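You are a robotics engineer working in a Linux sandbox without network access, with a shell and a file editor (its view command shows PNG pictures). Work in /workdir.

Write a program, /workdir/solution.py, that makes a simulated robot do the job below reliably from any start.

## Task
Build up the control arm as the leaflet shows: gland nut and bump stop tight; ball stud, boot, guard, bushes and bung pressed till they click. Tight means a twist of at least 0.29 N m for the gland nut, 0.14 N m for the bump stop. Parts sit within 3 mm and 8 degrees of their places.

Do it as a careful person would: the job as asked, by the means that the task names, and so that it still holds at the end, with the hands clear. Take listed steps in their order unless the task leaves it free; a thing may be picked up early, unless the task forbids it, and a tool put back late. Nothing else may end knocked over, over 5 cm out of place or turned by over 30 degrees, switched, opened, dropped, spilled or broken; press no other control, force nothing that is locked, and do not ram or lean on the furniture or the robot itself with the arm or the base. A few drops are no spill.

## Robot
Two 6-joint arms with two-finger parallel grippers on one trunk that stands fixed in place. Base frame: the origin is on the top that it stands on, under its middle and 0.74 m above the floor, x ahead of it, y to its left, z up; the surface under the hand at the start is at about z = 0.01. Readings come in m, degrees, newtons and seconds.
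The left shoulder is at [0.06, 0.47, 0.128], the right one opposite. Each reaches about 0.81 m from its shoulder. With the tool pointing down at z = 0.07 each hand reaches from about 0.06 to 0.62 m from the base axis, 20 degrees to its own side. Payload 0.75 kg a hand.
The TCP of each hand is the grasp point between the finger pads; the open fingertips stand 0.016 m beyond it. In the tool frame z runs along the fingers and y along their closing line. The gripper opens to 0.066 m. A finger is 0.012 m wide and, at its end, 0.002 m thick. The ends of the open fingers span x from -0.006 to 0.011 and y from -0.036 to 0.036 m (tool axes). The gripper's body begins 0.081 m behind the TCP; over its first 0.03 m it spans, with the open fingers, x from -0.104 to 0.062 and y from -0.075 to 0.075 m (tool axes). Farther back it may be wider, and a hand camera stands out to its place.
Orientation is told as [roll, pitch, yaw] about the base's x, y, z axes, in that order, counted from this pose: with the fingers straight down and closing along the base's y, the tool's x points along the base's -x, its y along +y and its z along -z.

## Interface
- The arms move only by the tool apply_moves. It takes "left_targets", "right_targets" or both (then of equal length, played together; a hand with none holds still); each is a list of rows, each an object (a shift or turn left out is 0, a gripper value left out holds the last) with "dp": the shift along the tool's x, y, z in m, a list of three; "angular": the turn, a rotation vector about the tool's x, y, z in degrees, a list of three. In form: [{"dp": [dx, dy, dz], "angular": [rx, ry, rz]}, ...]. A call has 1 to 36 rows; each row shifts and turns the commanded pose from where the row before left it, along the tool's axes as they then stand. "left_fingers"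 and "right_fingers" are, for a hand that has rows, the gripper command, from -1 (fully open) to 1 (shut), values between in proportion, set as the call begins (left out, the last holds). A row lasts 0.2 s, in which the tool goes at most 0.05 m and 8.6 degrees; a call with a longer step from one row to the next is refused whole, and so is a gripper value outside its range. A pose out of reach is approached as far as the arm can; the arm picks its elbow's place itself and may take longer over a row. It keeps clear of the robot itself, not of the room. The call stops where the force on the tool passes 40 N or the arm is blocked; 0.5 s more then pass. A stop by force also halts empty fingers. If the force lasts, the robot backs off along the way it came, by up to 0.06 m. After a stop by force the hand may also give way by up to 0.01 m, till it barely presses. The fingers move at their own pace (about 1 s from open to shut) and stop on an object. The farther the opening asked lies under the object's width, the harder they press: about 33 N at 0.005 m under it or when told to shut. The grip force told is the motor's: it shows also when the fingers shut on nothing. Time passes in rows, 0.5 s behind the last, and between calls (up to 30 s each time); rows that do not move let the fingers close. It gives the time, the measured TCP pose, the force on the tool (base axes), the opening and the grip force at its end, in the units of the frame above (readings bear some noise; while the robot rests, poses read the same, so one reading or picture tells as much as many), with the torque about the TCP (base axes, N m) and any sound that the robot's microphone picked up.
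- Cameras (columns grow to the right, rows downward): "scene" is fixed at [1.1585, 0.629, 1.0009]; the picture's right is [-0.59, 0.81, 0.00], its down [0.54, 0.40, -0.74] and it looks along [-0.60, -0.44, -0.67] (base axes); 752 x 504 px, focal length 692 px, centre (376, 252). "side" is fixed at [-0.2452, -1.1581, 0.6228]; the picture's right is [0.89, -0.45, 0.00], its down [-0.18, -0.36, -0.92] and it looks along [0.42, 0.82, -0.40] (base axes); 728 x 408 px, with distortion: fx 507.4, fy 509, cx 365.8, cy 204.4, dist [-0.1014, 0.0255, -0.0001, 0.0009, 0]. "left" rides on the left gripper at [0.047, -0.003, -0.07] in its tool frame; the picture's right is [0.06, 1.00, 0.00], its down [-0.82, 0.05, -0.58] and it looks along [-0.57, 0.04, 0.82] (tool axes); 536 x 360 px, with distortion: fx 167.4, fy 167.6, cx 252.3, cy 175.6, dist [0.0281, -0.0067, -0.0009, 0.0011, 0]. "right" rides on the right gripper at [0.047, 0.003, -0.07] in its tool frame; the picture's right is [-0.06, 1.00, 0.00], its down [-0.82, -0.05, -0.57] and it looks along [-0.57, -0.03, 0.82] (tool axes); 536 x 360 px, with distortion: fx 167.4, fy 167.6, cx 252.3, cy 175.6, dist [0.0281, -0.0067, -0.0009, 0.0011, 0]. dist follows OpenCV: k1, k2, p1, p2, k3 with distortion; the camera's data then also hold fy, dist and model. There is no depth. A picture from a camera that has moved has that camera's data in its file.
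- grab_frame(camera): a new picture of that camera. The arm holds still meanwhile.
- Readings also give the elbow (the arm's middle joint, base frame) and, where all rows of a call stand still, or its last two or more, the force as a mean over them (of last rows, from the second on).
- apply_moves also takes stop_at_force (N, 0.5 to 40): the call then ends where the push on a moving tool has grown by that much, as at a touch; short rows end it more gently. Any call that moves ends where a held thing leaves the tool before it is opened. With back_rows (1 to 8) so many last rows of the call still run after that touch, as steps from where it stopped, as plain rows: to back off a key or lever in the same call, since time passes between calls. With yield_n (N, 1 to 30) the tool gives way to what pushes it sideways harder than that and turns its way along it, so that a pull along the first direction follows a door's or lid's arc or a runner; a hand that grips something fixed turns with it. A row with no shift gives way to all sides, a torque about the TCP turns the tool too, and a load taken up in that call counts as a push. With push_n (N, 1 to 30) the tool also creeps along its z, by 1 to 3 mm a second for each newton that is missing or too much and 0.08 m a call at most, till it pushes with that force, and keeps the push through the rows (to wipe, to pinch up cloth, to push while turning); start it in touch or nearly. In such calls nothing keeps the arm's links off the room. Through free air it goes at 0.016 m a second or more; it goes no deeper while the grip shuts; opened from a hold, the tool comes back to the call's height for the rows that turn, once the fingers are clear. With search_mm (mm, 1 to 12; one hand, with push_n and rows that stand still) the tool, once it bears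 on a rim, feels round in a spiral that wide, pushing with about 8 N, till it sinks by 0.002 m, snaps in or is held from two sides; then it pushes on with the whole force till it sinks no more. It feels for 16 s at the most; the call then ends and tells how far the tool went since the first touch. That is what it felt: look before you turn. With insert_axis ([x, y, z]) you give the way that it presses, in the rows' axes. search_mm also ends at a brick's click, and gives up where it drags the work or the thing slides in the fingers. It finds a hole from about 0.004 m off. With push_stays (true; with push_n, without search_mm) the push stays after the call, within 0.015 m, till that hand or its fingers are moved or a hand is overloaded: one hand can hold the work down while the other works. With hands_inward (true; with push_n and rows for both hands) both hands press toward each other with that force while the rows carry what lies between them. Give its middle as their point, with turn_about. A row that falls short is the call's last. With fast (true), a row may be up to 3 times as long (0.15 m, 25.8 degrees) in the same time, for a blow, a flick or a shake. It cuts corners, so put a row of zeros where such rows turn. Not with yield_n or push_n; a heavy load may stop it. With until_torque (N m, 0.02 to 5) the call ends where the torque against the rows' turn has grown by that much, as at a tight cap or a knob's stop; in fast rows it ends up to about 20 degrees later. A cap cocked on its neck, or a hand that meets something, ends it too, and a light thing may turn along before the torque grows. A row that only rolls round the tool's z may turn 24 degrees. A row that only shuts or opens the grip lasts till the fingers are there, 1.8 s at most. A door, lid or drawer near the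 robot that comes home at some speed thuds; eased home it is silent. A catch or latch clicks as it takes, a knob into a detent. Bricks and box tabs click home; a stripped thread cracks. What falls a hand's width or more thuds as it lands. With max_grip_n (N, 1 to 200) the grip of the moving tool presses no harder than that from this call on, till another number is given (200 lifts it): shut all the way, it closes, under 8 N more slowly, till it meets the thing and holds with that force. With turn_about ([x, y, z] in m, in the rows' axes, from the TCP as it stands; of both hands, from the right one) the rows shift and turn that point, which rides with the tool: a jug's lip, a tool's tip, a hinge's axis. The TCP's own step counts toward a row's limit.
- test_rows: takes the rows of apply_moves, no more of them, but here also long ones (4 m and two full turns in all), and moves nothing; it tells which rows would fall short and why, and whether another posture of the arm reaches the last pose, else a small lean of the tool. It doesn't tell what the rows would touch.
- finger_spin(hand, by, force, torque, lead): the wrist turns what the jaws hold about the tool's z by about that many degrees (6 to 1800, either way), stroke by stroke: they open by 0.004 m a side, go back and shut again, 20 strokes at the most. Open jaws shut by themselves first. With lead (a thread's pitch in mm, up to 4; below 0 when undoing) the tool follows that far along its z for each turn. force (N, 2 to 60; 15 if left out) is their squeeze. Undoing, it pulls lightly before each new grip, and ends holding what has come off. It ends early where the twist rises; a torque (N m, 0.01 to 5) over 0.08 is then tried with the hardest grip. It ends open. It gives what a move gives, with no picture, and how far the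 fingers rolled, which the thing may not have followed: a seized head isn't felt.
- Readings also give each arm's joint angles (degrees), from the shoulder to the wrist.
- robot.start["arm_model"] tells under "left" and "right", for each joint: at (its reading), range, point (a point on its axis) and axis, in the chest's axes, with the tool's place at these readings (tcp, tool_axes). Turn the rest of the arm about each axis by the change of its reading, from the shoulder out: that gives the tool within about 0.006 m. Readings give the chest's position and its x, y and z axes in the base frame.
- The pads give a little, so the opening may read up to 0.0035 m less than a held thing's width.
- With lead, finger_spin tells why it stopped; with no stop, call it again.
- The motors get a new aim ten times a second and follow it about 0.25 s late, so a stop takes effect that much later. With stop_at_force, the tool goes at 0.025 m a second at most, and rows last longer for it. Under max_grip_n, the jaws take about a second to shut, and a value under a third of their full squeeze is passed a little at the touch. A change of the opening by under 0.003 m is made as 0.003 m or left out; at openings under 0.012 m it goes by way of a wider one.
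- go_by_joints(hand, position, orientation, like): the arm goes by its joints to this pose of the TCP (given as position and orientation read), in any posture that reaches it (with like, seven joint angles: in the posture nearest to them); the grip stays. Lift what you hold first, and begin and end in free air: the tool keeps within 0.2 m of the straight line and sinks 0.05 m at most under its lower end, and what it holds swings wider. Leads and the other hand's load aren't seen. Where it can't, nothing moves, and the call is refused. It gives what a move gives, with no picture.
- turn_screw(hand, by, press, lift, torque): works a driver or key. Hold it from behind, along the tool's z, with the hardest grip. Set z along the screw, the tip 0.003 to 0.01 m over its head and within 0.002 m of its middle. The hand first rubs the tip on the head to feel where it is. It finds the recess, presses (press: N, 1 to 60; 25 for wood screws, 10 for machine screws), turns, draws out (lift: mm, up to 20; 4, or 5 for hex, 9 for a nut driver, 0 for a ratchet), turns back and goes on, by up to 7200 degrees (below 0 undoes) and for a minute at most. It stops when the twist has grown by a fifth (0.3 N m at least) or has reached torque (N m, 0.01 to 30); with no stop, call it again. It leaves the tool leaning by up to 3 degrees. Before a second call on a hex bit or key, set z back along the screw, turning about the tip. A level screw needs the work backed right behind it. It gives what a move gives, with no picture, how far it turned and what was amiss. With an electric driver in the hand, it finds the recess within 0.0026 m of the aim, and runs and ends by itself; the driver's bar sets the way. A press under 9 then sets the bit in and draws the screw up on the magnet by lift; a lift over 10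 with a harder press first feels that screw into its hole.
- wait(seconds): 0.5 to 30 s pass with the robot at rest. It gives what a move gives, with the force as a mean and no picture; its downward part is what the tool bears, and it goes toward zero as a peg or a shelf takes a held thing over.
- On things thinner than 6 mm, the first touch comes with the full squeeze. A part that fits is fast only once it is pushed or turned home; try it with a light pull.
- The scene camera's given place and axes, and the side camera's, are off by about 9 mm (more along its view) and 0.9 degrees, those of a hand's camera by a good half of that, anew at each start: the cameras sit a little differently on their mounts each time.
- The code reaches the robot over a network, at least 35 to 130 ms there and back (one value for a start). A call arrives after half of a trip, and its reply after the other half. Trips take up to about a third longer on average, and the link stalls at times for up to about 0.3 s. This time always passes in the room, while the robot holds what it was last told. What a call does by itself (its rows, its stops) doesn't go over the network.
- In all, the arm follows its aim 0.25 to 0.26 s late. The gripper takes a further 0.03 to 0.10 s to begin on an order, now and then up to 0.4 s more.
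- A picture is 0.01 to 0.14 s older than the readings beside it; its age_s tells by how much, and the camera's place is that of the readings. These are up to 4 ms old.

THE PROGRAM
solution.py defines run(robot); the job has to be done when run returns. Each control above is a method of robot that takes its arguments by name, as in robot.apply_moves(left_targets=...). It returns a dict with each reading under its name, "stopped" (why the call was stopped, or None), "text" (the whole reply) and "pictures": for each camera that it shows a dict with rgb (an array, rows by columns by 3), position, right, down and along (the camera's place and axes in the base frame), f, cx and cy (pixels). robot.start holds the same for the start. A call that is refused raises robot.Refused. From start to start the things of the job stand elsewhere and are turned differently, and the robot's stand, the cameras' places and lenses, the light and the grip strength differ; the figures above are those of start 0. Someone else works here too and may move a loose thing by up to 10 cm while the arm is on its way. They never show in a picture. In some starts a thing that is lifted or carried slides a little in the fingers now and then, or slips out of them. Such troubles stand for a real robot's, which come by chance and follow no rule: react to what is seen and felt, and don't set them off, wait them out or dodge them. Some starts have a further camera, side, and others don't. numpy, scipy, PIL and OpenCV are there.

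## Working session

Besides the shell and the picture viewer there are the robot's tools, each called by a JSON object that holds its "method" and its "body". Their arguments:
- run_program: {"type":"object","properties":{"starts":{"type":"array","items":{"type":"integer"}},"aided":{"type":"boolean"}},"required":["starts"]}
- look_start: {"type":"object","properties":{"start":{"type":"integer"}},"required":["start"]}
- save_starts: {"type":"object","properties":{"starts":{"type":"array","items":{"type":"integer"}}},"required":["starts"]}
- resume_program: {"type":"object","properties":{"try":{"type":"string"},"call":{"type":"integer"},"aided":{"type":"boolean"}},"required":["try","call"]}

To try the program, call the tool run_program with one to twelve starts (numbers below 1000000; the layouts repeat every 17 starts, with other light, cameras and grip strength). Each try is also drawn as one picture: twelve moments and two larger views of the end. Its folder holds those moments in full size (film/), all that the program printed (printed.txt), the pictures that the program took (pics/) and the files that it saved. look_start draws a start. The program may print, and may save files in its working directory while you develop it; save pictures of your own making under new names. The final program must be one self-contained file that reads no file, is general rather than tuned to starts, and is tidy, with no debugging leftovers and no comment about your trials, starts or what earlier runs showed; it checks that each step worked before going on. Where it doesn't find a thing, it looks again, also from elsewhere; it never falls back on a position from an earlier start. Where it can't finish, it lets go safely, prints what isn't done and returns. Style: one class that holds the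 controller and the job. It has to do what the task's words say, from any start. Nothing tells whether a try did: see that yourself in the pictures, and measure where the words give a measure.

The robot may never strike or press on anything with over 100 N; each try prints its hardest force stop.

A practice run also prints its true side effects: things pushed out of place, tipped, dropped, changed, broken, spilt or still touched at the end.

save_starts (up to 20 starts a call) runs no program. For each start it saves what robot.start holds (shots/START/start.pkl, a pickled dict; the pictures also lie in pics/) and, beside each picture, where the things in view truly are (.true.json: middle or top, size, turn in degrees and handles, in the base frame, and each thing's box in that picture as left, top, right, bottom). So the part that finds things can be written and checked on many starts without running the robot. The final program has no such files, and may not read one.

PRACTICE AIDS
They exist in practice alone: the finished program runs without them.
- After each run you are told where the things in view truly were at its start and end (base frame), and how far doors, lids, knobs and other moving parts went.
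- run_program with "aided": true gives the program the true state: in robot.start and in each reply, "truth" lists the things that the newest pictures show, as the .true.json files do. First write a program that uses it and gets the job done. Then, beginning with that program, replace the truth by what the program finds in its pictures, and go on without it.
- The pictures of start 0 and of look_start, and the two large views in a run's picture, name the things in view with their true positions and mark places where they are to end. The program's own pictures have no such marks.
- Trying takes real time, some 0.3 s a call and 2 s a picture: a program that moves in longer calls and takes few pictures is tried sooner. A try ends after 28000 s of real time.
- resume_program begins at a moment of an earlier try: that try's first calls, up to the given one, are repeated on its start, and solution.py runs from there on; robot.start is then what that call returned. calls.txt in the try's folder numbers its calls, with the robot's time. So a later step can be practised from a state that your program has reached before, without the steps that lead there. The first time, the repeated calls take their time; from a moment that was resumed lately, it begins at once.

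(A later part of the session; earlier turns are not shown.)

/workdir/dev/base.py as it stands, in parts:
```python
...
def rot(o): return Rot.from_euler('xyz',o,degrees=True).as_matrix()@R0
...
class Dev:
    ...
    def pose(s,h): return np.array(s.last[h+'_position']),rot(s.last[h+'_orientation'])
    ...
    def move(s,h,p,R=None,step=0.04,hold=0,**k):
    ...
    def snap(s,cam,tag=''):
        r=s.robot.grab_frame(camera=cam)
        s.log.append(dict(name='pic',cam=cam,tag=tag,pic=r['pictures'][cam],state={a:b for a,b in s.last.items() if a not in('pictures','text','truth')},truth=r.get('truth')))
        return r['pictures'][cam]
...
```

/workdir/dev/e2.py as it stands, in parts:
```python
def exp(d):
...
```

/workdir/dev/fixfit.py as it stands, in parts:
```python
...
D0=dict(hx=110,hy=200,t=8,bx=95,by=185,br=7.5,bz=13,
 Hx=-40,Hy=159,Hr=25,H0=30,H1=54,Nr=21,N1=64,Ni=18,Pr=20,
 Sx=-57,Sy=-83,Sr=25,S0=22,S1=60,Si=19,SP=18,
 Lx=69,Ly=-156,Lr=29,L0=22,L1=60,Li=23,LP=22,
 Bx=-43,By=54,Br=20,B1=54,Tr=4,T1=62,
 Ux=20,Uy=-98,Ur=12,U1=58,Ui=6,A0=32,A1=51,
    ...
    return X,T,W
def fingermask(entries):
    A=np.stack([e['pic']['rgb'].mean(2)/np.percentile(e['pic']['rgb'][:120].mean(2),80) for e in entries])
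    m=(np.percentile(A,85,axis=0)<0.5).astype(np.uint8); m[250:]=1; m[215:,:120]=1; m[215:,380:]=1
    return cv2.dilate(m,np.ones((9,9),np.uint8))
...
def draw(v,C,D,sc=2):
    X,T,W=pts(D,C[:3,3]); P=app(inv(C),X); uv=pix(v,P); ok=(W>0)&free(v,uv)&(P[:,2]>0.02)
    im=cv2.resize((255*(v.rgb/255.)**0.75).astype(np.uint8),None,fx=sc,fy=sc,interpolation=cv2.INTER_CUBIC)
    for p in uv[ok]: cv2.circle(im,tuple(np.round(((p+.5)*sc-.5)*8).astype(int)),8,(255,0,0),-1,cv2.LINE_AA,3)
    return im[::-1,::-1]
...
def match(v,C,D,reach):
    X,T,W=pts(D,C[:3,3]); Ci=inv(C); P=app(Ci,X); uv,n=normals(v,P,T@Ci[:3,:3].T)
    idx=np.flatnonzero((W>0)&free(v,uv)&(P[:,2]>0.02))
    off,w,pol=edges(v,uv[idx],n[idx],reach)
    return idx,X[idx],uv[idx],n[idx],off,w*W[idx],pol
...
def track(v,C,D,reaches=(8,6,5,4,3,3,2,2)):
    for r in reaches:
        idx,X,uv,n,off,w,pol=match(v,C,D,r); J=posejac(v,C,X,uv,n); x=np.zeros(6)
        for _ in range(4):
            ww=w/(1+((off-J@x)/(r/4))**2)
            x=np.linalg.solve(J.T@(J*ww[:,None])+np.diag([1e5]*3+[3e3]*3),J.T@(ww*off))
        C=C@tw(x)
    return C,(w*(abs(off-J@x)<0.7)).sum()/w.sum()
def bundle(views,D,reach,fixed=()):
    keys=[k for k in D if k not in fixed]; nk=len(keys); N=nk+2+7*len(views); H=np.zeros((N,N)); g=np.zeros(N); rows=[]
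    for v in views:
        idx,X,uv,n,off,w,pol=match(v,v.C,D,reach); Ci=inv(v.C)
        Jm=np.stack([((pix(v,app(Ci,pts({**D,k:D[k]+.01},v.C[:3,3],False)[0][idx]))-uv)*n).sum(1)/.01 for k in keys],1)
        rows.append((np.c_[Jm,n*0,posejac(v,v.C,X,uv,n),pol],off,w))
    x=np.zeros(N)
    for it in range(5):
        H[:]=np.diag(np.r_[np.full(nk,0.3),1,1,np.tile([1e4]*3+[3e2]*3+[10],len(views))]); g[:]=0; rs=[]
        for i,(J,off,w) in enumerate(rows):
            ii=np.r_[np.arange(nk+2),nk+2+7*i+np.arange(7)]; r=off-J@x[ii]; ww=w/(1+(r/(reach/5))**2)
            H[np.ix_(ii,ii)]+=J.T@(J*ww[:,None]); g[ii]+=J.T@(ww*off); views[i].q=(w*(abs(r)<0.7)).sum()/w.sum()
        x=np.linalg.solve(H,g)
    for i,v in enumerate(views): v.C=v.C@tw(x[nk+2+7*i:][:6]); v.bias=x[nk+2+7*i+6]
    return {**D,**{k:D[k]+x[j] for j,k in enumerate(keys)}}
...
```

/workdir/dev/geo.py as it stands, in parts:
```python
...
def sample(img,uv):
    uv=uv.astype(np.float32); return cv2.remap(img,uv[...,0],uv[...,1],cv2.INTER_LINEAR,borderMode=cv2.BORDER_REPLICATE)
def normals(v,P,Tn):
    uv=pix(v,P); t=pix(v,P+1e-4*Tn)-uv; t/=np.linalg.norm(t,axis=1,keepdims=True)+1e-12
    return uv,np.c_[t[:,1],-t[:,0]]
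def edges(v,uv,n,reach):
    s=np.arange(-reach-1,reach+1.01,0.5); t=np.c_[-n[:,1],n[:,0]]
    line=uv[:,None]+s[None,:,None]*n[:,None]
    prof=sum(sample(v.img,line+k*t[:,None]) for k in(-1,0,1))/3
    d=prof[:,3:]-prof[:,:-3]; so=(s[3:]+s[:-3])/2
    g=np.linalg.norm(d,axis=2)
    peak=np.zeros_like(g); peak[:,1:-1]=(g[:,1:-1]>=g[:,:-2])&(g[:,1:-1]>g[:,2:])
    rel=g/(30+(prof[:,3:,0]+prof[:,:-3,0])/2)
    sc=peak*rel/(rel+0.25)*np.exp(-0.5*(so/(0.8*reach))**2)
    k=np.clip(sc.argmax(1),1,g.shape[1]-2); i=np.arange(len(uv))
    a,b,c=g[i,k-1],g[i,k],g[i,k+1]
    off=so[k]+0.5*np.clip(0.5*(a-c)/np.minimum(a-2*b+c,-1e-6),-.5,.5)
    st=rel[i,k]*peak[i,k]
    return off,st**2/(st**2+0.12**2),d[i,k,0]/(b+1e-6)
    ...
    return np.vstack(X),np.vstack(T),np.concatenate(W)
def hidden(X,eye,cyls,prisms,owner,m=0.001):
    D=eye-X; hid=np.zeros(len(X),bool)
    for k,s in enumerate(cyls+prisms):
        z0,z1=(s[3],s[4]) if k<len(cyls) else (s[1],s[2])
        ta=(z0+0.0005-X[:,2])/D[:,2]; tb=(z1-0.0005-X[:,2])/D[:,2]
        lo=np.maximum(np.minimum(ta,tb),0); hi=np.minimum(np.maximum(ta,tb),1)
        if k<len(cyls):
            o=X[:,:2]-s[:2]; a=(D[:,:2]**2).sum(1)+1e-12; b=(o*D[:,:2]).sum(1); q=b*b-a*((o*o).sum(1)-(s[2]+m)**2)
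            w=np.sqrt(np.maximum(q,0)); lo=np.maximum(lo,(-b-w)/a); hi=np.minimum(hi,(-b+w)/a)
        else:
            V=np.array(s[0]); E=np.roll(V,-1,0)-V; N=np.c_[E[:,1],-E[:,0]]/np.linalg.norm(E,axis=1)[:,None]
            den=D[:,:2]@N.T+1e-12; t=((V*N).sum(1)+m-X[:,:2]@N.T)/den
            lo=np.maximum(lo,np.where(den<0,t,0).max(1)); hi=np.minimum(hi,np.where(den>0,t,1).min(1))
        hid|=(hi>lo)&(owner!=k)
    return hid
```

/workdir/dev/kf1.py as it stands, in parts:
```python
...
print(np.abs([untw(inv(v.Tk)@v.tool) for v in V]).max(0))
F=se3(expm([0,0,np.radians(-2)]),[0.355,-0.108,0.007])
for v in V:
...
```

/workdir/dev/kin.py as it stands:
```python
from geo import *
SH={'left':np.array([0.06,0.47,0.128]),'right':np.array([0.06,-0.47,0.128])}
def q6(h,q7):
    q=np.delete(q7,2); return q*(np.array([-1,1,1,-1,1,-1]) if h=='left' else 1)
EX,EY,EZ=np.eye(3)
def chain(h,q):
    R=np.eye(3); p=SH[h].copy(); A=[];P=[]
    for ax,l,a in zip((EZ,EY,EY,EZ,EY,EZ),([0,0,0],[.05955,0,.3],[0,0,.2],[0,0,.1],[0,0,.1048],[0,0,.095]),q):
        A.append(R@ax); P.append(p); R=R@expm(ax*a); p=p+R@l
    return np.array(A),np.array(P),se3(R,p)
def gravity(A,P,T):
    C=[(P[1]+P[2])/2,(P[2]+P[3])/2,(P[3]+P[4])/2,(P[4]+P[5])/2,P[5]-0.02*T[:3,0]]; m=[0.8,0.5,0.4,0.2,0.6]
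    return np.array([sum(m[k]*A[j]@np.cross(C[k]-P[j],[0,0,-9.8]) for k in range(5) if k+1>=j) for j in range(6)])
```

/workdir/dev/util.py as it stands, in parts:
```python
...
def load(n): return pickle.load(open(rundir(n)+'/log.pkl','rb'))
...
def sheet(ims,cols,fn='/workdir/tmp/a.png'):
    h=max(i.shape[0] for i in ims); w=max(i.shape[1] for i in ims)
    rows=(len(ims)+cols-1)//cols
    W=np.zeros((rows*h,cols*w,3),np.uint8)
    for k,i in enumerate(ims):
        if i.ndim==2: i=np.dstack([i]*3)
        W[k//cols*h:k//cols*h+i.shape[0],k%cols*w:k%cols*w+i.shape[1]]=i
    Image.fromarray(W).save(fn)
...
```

View /workdir/tmp/a.png

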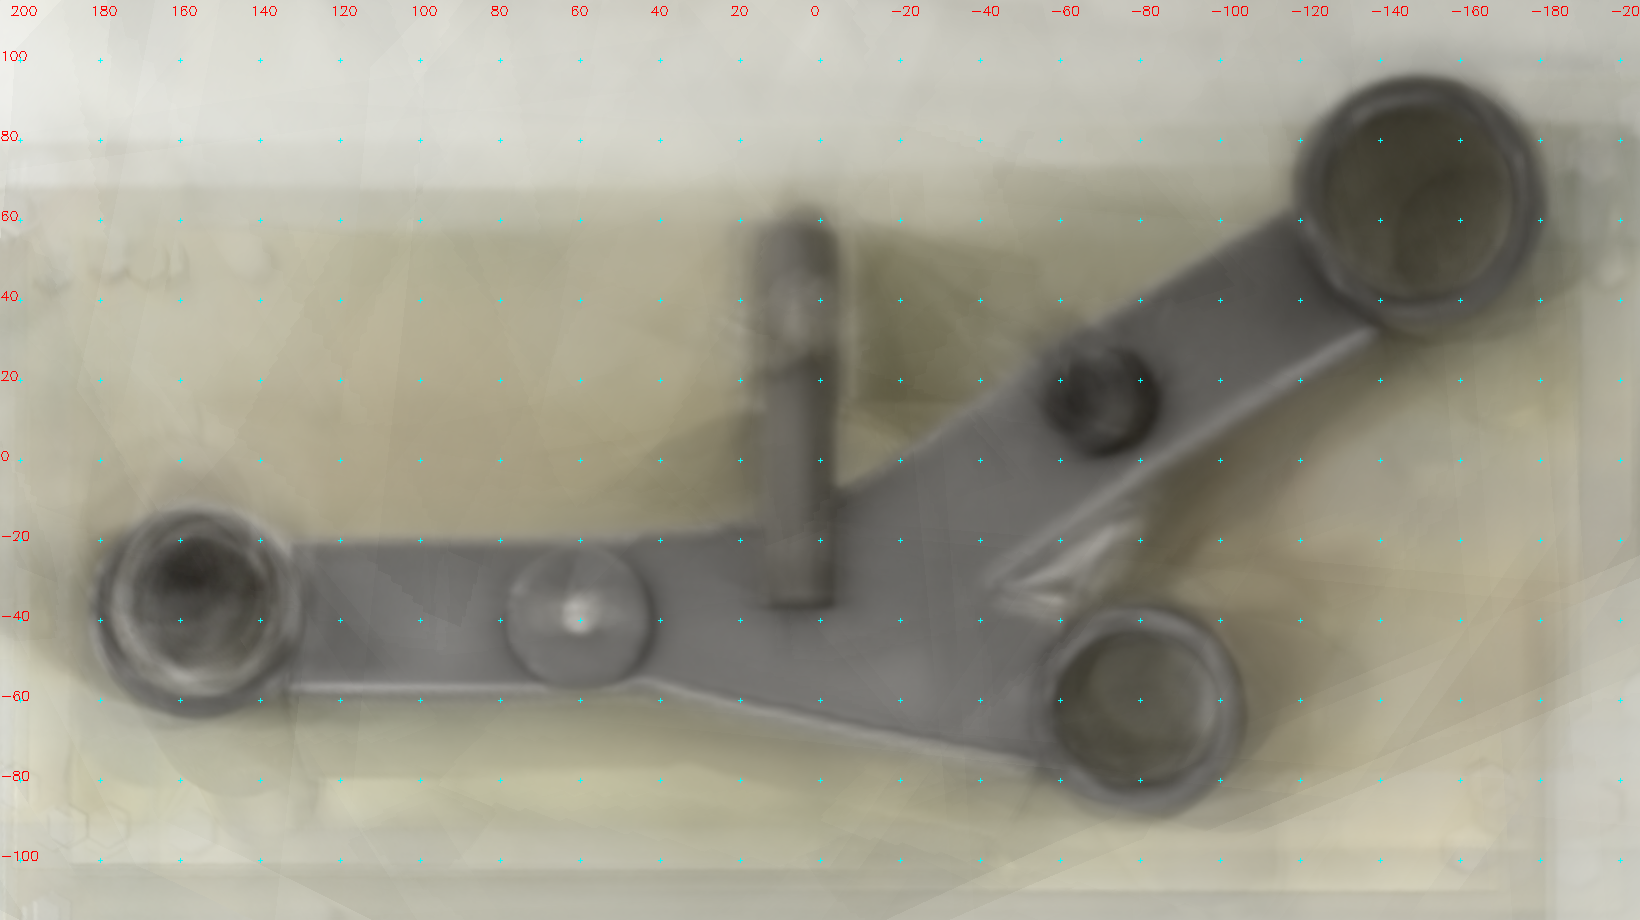

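```bash
cd /workdir/dev; python3 - <<'EOF'
import re
s=open('geo.py').read()
s=s.replace("return uv,np.c_[t[:,1],-t[:,0]]","return uv,np.c_[-t[:,1],t[:,0]]")
a=s.index('def edges('); b=s.index('def hidden(')
s=s[:a]+'''def edges(v,uv,n,reach,pol):
    s=np.arange(-reach-1,reach+1.01,0.5); t=np.c_[-n[:,1],n[:,0]]
    line=uv[:,None]+s[None,:,None]*n[:,None]
    prof=sum(sample(v.img,line+k*t[:,None]) for k in(-1,0,1))/3
    d=prof[:,3:]-prof[:,:-3]; so=(s[3:]+s[:-3])/2
    g=np.linalg.norm(d,axis=2)
    peak=np.zeros_like(g); peak[:,1:-1]=(g[:,1:-1]>=g[:,:-2])&(g[:,1:-1]>g[:,2:])
    peak*=np.where(pol[:,None]*d[...,0]<-0.3*g,0.1,1)
    rel=g/(30+(prof[:,3:,0]+prof[:,:-3,0])/2)
    sc=peak*rel/(rel+0.25)*np.exp(-0.5*(so/(0.8*reach))**2)
    k=np.clip(sc.argmax(1),1,g.shape[1]-2); i=np.arange(len(uv))
    a,b,c=g[i,k-1],g[i,k],g[i,k+1]
    off=so[k]+0.5*np.clip(0.5*(a-c)/np.minimum(a-2*b+c,-1e-6),-.5,.5)
    st=rel[i,k]
    return off,peak[i,k]*st**2/(st**2+0.12**2),d[i,k,0]/(b+1e-6)
Z=np.array([0,0,1.])
def fillet(X,U,up,eye,r):
    d=eye-X; a=(d*U).sum(1); b=d[:,2]*up; L=np.hypot(a,b)
    return X+r*((abs(b)/L-1)[:,None]*U+(abs(a)/L-1)[:,None]*Z*up)
def cyl_edges(c,eye,n=40):
    x,y,r,z0,z1,ri,fr,pol,wf,wb=c; a=np.arange(n)*2*np.pi/n
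    u=np.c_[np.cos(a),np.sin(a),0*a]; t=np.c_[-u[:,1],u[:,0],0*a]; C=np.array([x,y,0])
    front=((eye-C-r*u)*u).sum(1)>0; top=C+r*u+z1*Z
    X=[np.where(front[:,None],top-0.3*fr*(u+Z),fillet(top,u,1,eye,fr)),fillet(C+r*u+z0*Z,u,-1,eye,fr),C+ri*u+z1*Z]; T=[t,t,t]; W=[np.where(front,wf,1),front*wb,np.full(n,0.5*(ri>1e-3))]
    S=[np.where(front,-1,pol),np.full(n,pol),np.ones(n)]
    e=(eye-C)[:2]; b=np.arctan2(e[1],e[0]); h=np.arccos(min(1,r/np.linalg.norm(e)))
    m=6
    for sg in(-1,1):
        X.append(C+r*np.array([np.cos(b+sg*h),np.sin(b+sg*h),0])+np.outer(z0+(z1-z0)*(np.arange(m)+.5)/m,Z)); T.append(np.tile(Z*sg,(m,1))); W.append(np.full(m,min(1,(z1-z0)/0.02)*(h>0.6))); S.append(np.full(m,pol))
    return np.vstack(X),np.vstack(T),np.concatenate(W),np.concatenate(S)
def prism_edges(p,eye):
    V,z0,z1,ns,fr,pol=p; V=np.array(V); X=[];T=[];W=[];S=[]
    for a,b,n in zip(V,np.roll(V,-1,0),ns):
        t=(b-a)/np.linalg.norm(b-a); U=np.tile([t[1],-t[0],0],(n,1)); front=(eye[:2]-a)@[t[1],-t[0]]>0
        P=a+np.outer((np.arange(n)+.5)/max(n,1),b-a)
        X.append(fillet(np.c_[P,np.full(n,z0 if front else z1)],U,-1 if front else 1,eye,fr)); T.append(np.tile(np.r_[t,0],(n,1))); W.append(np.ones(n)); S.append(np.full(n,1 if front else pol))
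    return np.vstack(X),np.vstack(T),np.concatenate(W),np.concatenate(S)
'''+s[b:]
open('geo.py','w').write(s)
s=open('fixfit.py').read()
a=s.index('D0=dict'); b=s.index('def fingermask')
s=s[:a]+'''D0=dict(hx=106.8,hy=200,t=8,bx=93.8,by=186.8,br=6.5,bz=12.5,
 Hx=-37.7,Hy=155.8,Hr=26.7,H0=28,H1=51,Nr=22,N1=61,Ni=18.2,
 Sx=-62.7,Sy=-80.1,Sr=26.5,S0=19,S1=56,Si=19.4,
 Lx=63,Ly=-150.4,Lr=30.5,Li=23.5,
 Bx=-39.5,By=60.4,Br=18,B1=52.5,Tr=3.8,T1=60,
 Ux=14,Uy=-70,Ur=13,U1=60,Ui=6.5,A0=32,A1=50,
 a1=-57.5,a2=-57.5,a3=-20.6,a4=-20.6,a5=-79,a6=-56.5,
 b1=-8,b2=29,b3=60,b4=-5,
 c0=-37,c1=56,c2=-2,c3=13,C1=58,f1=1,f2=2,f3=1,f4=1)
def model(D):
    d=NS(**{k:v/1000 for k,v in D.items()})
    cyls=[(d.Hx,d.Hy,d.Hr,d.H0,d.H1,0,d.f1,1,0,1),(d.Hx,d.Hy,d.Nr,d.H1,d.N1,d.Ni,0,-1,0,0),
      (d.Sx,d.Sy,d.Sr,d.S0,d.S1,d.Si,d.f4,1,.2,1),(d.Lx,d.Ly,d.Lr,d.S0,d.S1,d.Li,d.f4,1,.2,1),
      (d.Bx,d.By,d.Br,d.A1,d.B1,0,0,0,0.5,0),(d.Bx,d.By,d.Tr,d.B1,d.T1,0,0,-1,0,1),(d.Ux,d.Uy,d.Ur,d.A1,d.U1,d.Ui,0,1,0.5,1)]
    cyls+=[(a*d.bx,b*d.by,d.br,d.t,d.bz,0,0,0,0,1) for a in(-1,1) for b in(-1,1)]
    pr=[([(-d.hx,-d.hy),(d.hx,-d.hy),(d.hx,d.hy),(-d.hx,d.hy)],0,d.t,(40,70,40,70),d.f3,0),
        ([(d.a1,.13),(d.a2,.048),(d.a4,.048),(d.a3,.13)],d.A0,d.A1,(20,0,20,0),d.f2,1),
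        ([(d.a6,.04),(d.a5,-.055),(-.02,-.055),(-.02,.04)],d.A0,d.A1,(20,0,0,0),d.f2,1),
        ([(d.b1,-.075),(d.b2,-.136),(d.b3,-.115),(d.b4,-.012)],d.A0,d.A1,(12,0,24,0),d.f2,1),
        ([(d.c0,d.c2),(d.c1,d.c2),(d.c1,d.c3),(d.c0,d.c3)],d.A1,d.C1,(16,3,16,3),0,1),
        ([(.022,-.006),(.056,-.006),(.056,.018),(.022,.018)],.008,.049,(0,0,0,0),0,1)]
    return [np.array(c) for c in cyls],pr
NC=[40,40,40,40,24,10,24,8,8,8,8]
def pts(D,eye,vis=True):
    cy,pr=model(D)
    E=[cyl_edges(c,eye,n) for c,n in zip(cy,NC)]+[prism_edges(p,eye) for p in pr]
    X,T,W,S=[np.concatenate(a) for a in zip(*E)]
    if vis:
        own=np.concatenate([np.full(len(e[0]),k) for k,e in enumerate(E)])
        W=W*~hidden(X+[0,0,.0003],eye,cy,pr,own)
        W[(own>=7)&(own<11)]*=0.3
    return X,T,W,S
'''+s[b:]
s=s.replace('X,T,W=pts(','X,T,W,S=pts(').replace('edges(v,uv[idx],n[idx],reach)','edges(v,uv[idx],n[idx],reach,S[idx])').replace('np.c_[Jm,n*0,','np.c_[Jm,n,').replace("v.bias=x[nk+2+7*i+6]","v.bias=x[nk+2+7*i+6]; v.c=v.c+x[nk:nk+2]")
open('fixfit.py','w').write(s)
EOF
cat > ba2.py <<'EOF'
from fixfit import *
V=pickle.load(open('/workdir/tmp/V3.pkl','rb'))
D=D0
for v in V: v.C,v.q=track(v,v.C,D,(4,3,3))
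for r in(4,3,3,3,2.5,2,2,2): D=bundle(V,D,r,('hy',))
print({k:round(float(x),1) for k,x in D.items()},np.round([v.q for v in V],2),np.round([v.bias for v in V],2),V[0].c)
pickle.dump((V,D),open('/workdir/tmp/V2.pkl','wb'))
sheet([draw(v,v.C,D,2)[220:680,160:920] for v in [V[i] for i in (4,6,16,18,22,24)]],2)
EOF
time python3 ba2.py; sed -i 's/0.355,-0.108,0.007/0.365,-0.108,0.0/' kf1.py;  python3 kf1.py | tail -4
```

```text
{'hx': 107.0, 'hy': 200.0, 't': 10.1, 'bx': 93.8, 'by': 186.8, 'br': 6.7, 'bz': 14.8, 'Hx': -37.6, 'Hy': 155.9, 'Hr': 26.6, 'H0': 31.4, 'H1': 53.4, 'Nr': 21.6, 'N1': 63.5, 'Ni': 18.1, 'Sx': -62.4, 'Sy': -80.0, 'Sr': 26.1, 'S0': 23.2, 'S1': 57.6, 'Si': 19.3, 'Lx': 62.7, 'Ly': -150.4, 'Lr': 29.8, 'Li': 23.2, 'Bx': -39.2, 'By': 60.6, 'Br': 18.0, 'B1': 54.3, 'Tr': 3.8, 'T1': 62.0, 'Ux': 14.8, 'Uy': -70.1, 'Ur': 14.0, 'U1': 61.9, 'Ui': 6.8, 'A0': 31.3, 'A1': 51.0, 'a1': -58.6, 'a2': -57.9, 'a3': -19.1, 'a4': -18.7, 'a5': -78.4, 'a6': -57.5, 'b1': -5.9, 'b2': 31.9, 'b3': 65.4, 'b4': -2.4, 'c0': -37.2, 'c1': 57.3, 'c2': -2.6, 'c3': 14.2, 'C1': 59.5, 'f1': 1.2, 'f2': 1.9, 'f3': 0.4, 'f4': -1.2} [0.91 0.83 0.86 0.84 0.7  0.85 0.79 0.82 0.78 0.84 0.86 0.9  0.86 0.88 0.8  0.81 0.86 0.75 0.83 0.92 0.8  0.82 0.8  0.88 0.76 0.83 0.87 0.81 0.79 0.88 0.88 0.81 0.86
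 0.82 0.74 0.88 0.84 0.82 0.81 0.82 0.82 0.84 0.84 0.87 0.78 0.79 0.87 0.78 0.8  0.87 0.79 0.82 0.78 0.87 0.77 0.85 0.85 0.78 0.82 0.84] [ 0.11 -0.02  0.16  0.18  0.2  -0.01  0.07  0.12  0.02  0.15  0.05  0.02  0.04  0.28  0.09  0.05  0.04  0.    0.19  0.08  0.03  0.01  0.25  0.07 -0.03  0.03  0.38  0.11
  0.08  0.14  0.02 -0.04  0.07  0.14  0.14 -0.03 -0.    0.03  0.04  0.17 -0.08 -0.07 -0.14  0.17  0.02 -0.1  -0.01 -0.16  0.08 -0.08 -0.07 -0.09  0.08 -0.03 -0.17 -0.09
  0.23 -0.03 -0.03  0.02] [251.9837 176.642 ]
(4, 17) left F [ 0.0064 -0.0088  0.0107 -0.0012] dq [-0.9  0.6 -1.  -1.7 -2.4  0.6] m [-0.2  5.4  9.8] [-0.3 -0.3 -0.2] sag [-0.03  0.01 -0.58 -0.59 -0.  ] res [0.4 0.5 0.1 0.3 0.2 0.1]
(4, 17) right F [ 0.0085  0.0027  0.0294 -0.0017] dq [-0.8  0.4 -0.   1.3  0.6  0.9] m [ 2.3  2.  -6.1] [-0.9 -0.2 -0.2] sag [-0.02 -0.14 -0.03 -0.31  0.  ] res [0.4 0.5 0.4 0.3 0.3 0.3]
(4, 0) left F [ 0.0054 -0.0066  0.0111 -0.0045] dq [-1.   0.6 -0.9 -1.7 -2.4  0.7] m [ 1.  -3.2 -2.4] [ 0.1 -0.1 -0. ] sag [-0.03 -0.01 -0.38 -0.67  0.  ] res [0.3 0.8 0.4 0.3 0.3 0.3]
(4, 0) right F [ 0.0079  0.001   0.0305 -0.0028] dq [-0.7  0.3  0.1  1.3  0.6  1.7] m [ -4.2   1.8 -12.1] [-0.4 -0.4 -0.1] sag [-0.02 -0.12  0.07 -0.49 -0.01] res [0.6 0.3 0.4 0.3 0.3 0.3]
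real	2m29.927s
user	2m28.192s
sys	0m0.616s
```

View /workdir/tmp/a.png

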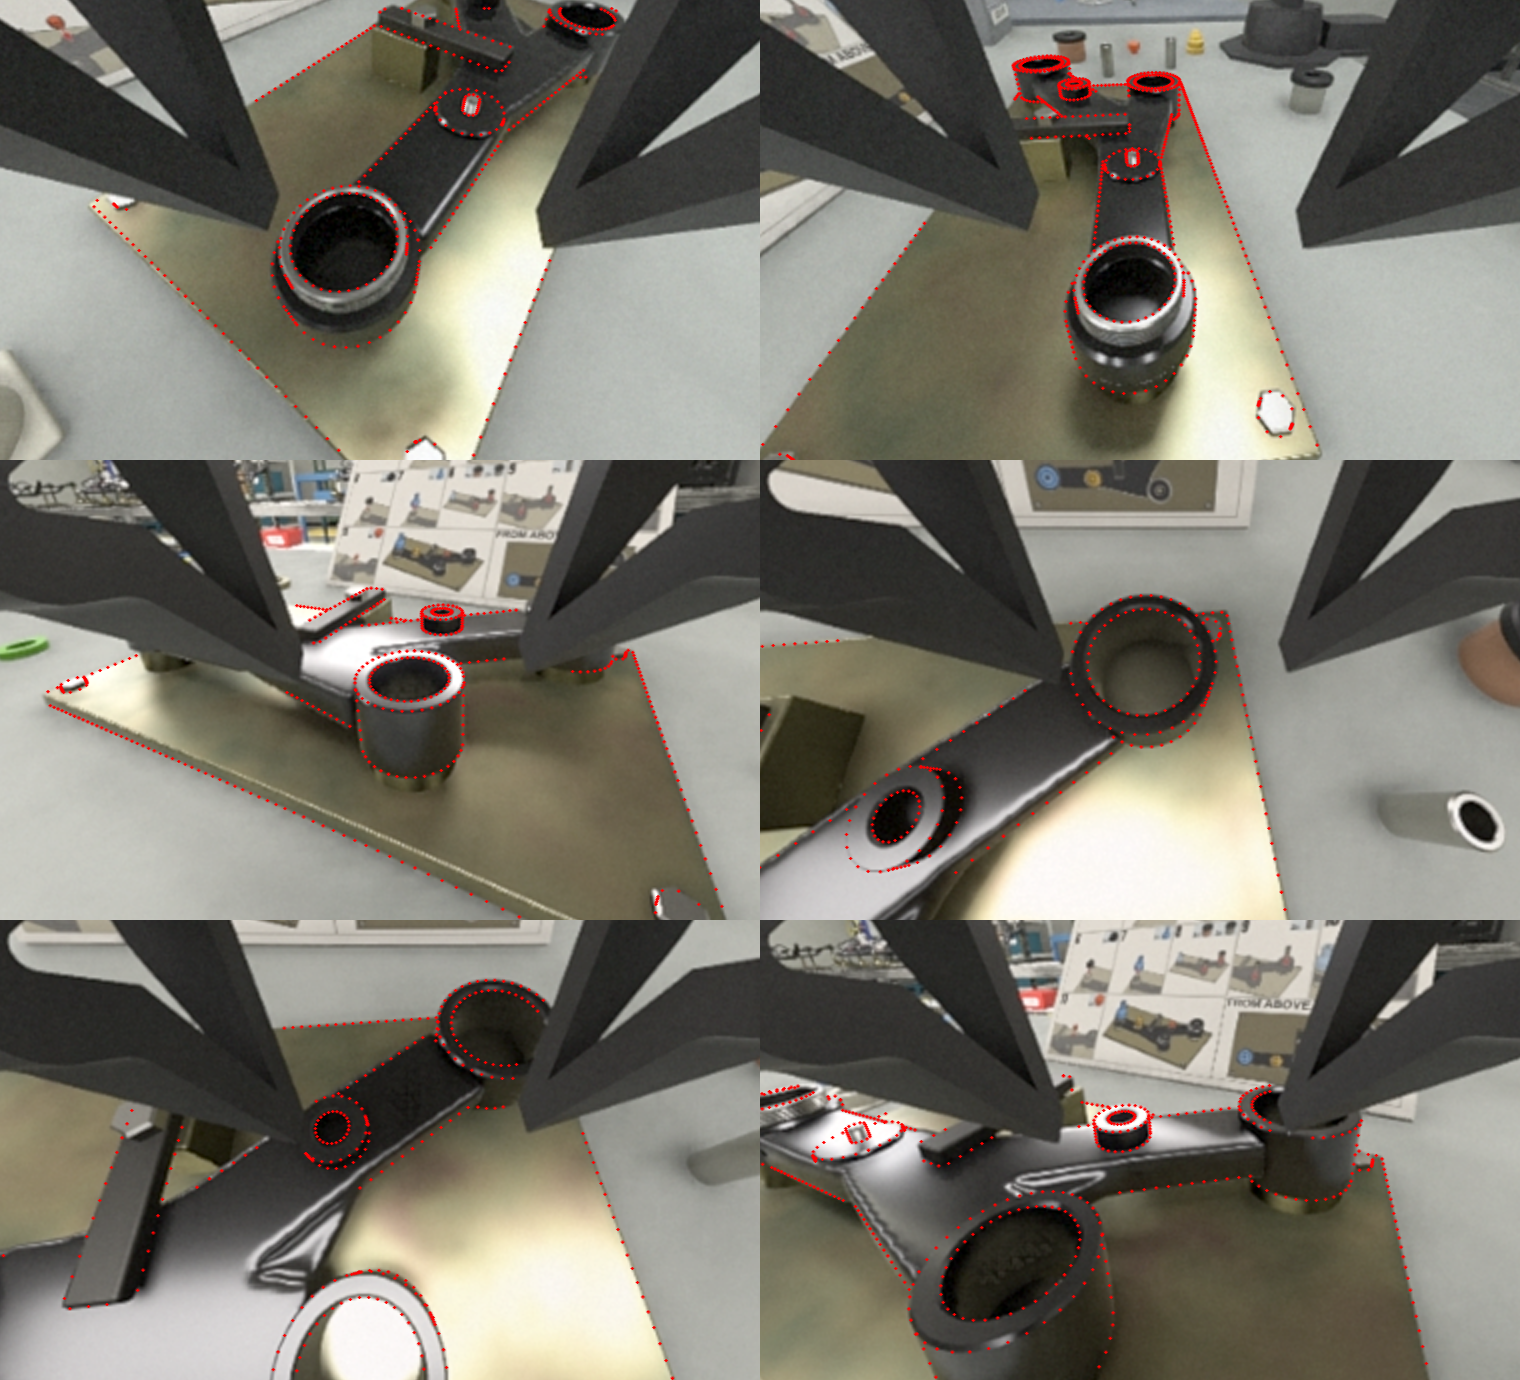

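```bash
cd /workdir/dev; cat > e3.py <<'EOF'
def exp(d):
    def go(h,p,o,**k):
        r=d.move(h,p,rot(o),**k)
        if 'out of reach' in r['text'] or r['stopped']:
            d.pr('short',p,[l for l in r['text'].split('\n') if 'reach' in l]); d.cmd[h]=d.pose(h)
    for h,s in(('left',1),('right',-1)):
        go(h,[0.34,s*0.58,0.24],[0,0,-90*s])
    d.snap('scene','scene')
    for h,s in(('left',1),('right',-1)):
        for y in(0.58,0.41,0.24,0.07):
            go(h,[0.34,s*y,0.24],[0,0,-90*s]); d.snap(h,'survey')
        go(h,[0.30,s*0.05,0.20],[0,0,0]); d.snap(h,'survey')
        go(h,[0.40,s*0.12,0.15],[0,0,-45*s]); d.snap(h,'fix')
        go(h,[0.22,s*0.10,0.15],[0,-25,-20*s]); d.snap(h,'fix')
        go(h,[0.22,s*0.0,0.14],[0,-15,20*s]); d.snap(h,'fix')
        go(h,[0.36,s*0.22,0.16],[0,-25,-100*s]); d.snap(h,'fix')
        go(h,[0.45,s*0.38,0.22],[0,-15,0]); d.snap(h,'survey')
        go(h,[0.33,s*0.45,0.16],[0,35,0])
        for f in(-1,-0.4,0.2,0.8):
            go(h,[0.33,s*0.45,0.16],[0,35,0],fingers=f,hold=2); d.snap(h,'finger'); d.pr(f,d.last[h+'_gripper_width'])
        go(h,[0.34,s*0.5,0.24],[0,0,0],fingers=-1)
EOF
cat base.py e3.py > ../solution.py
```

```text
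(no output)
```

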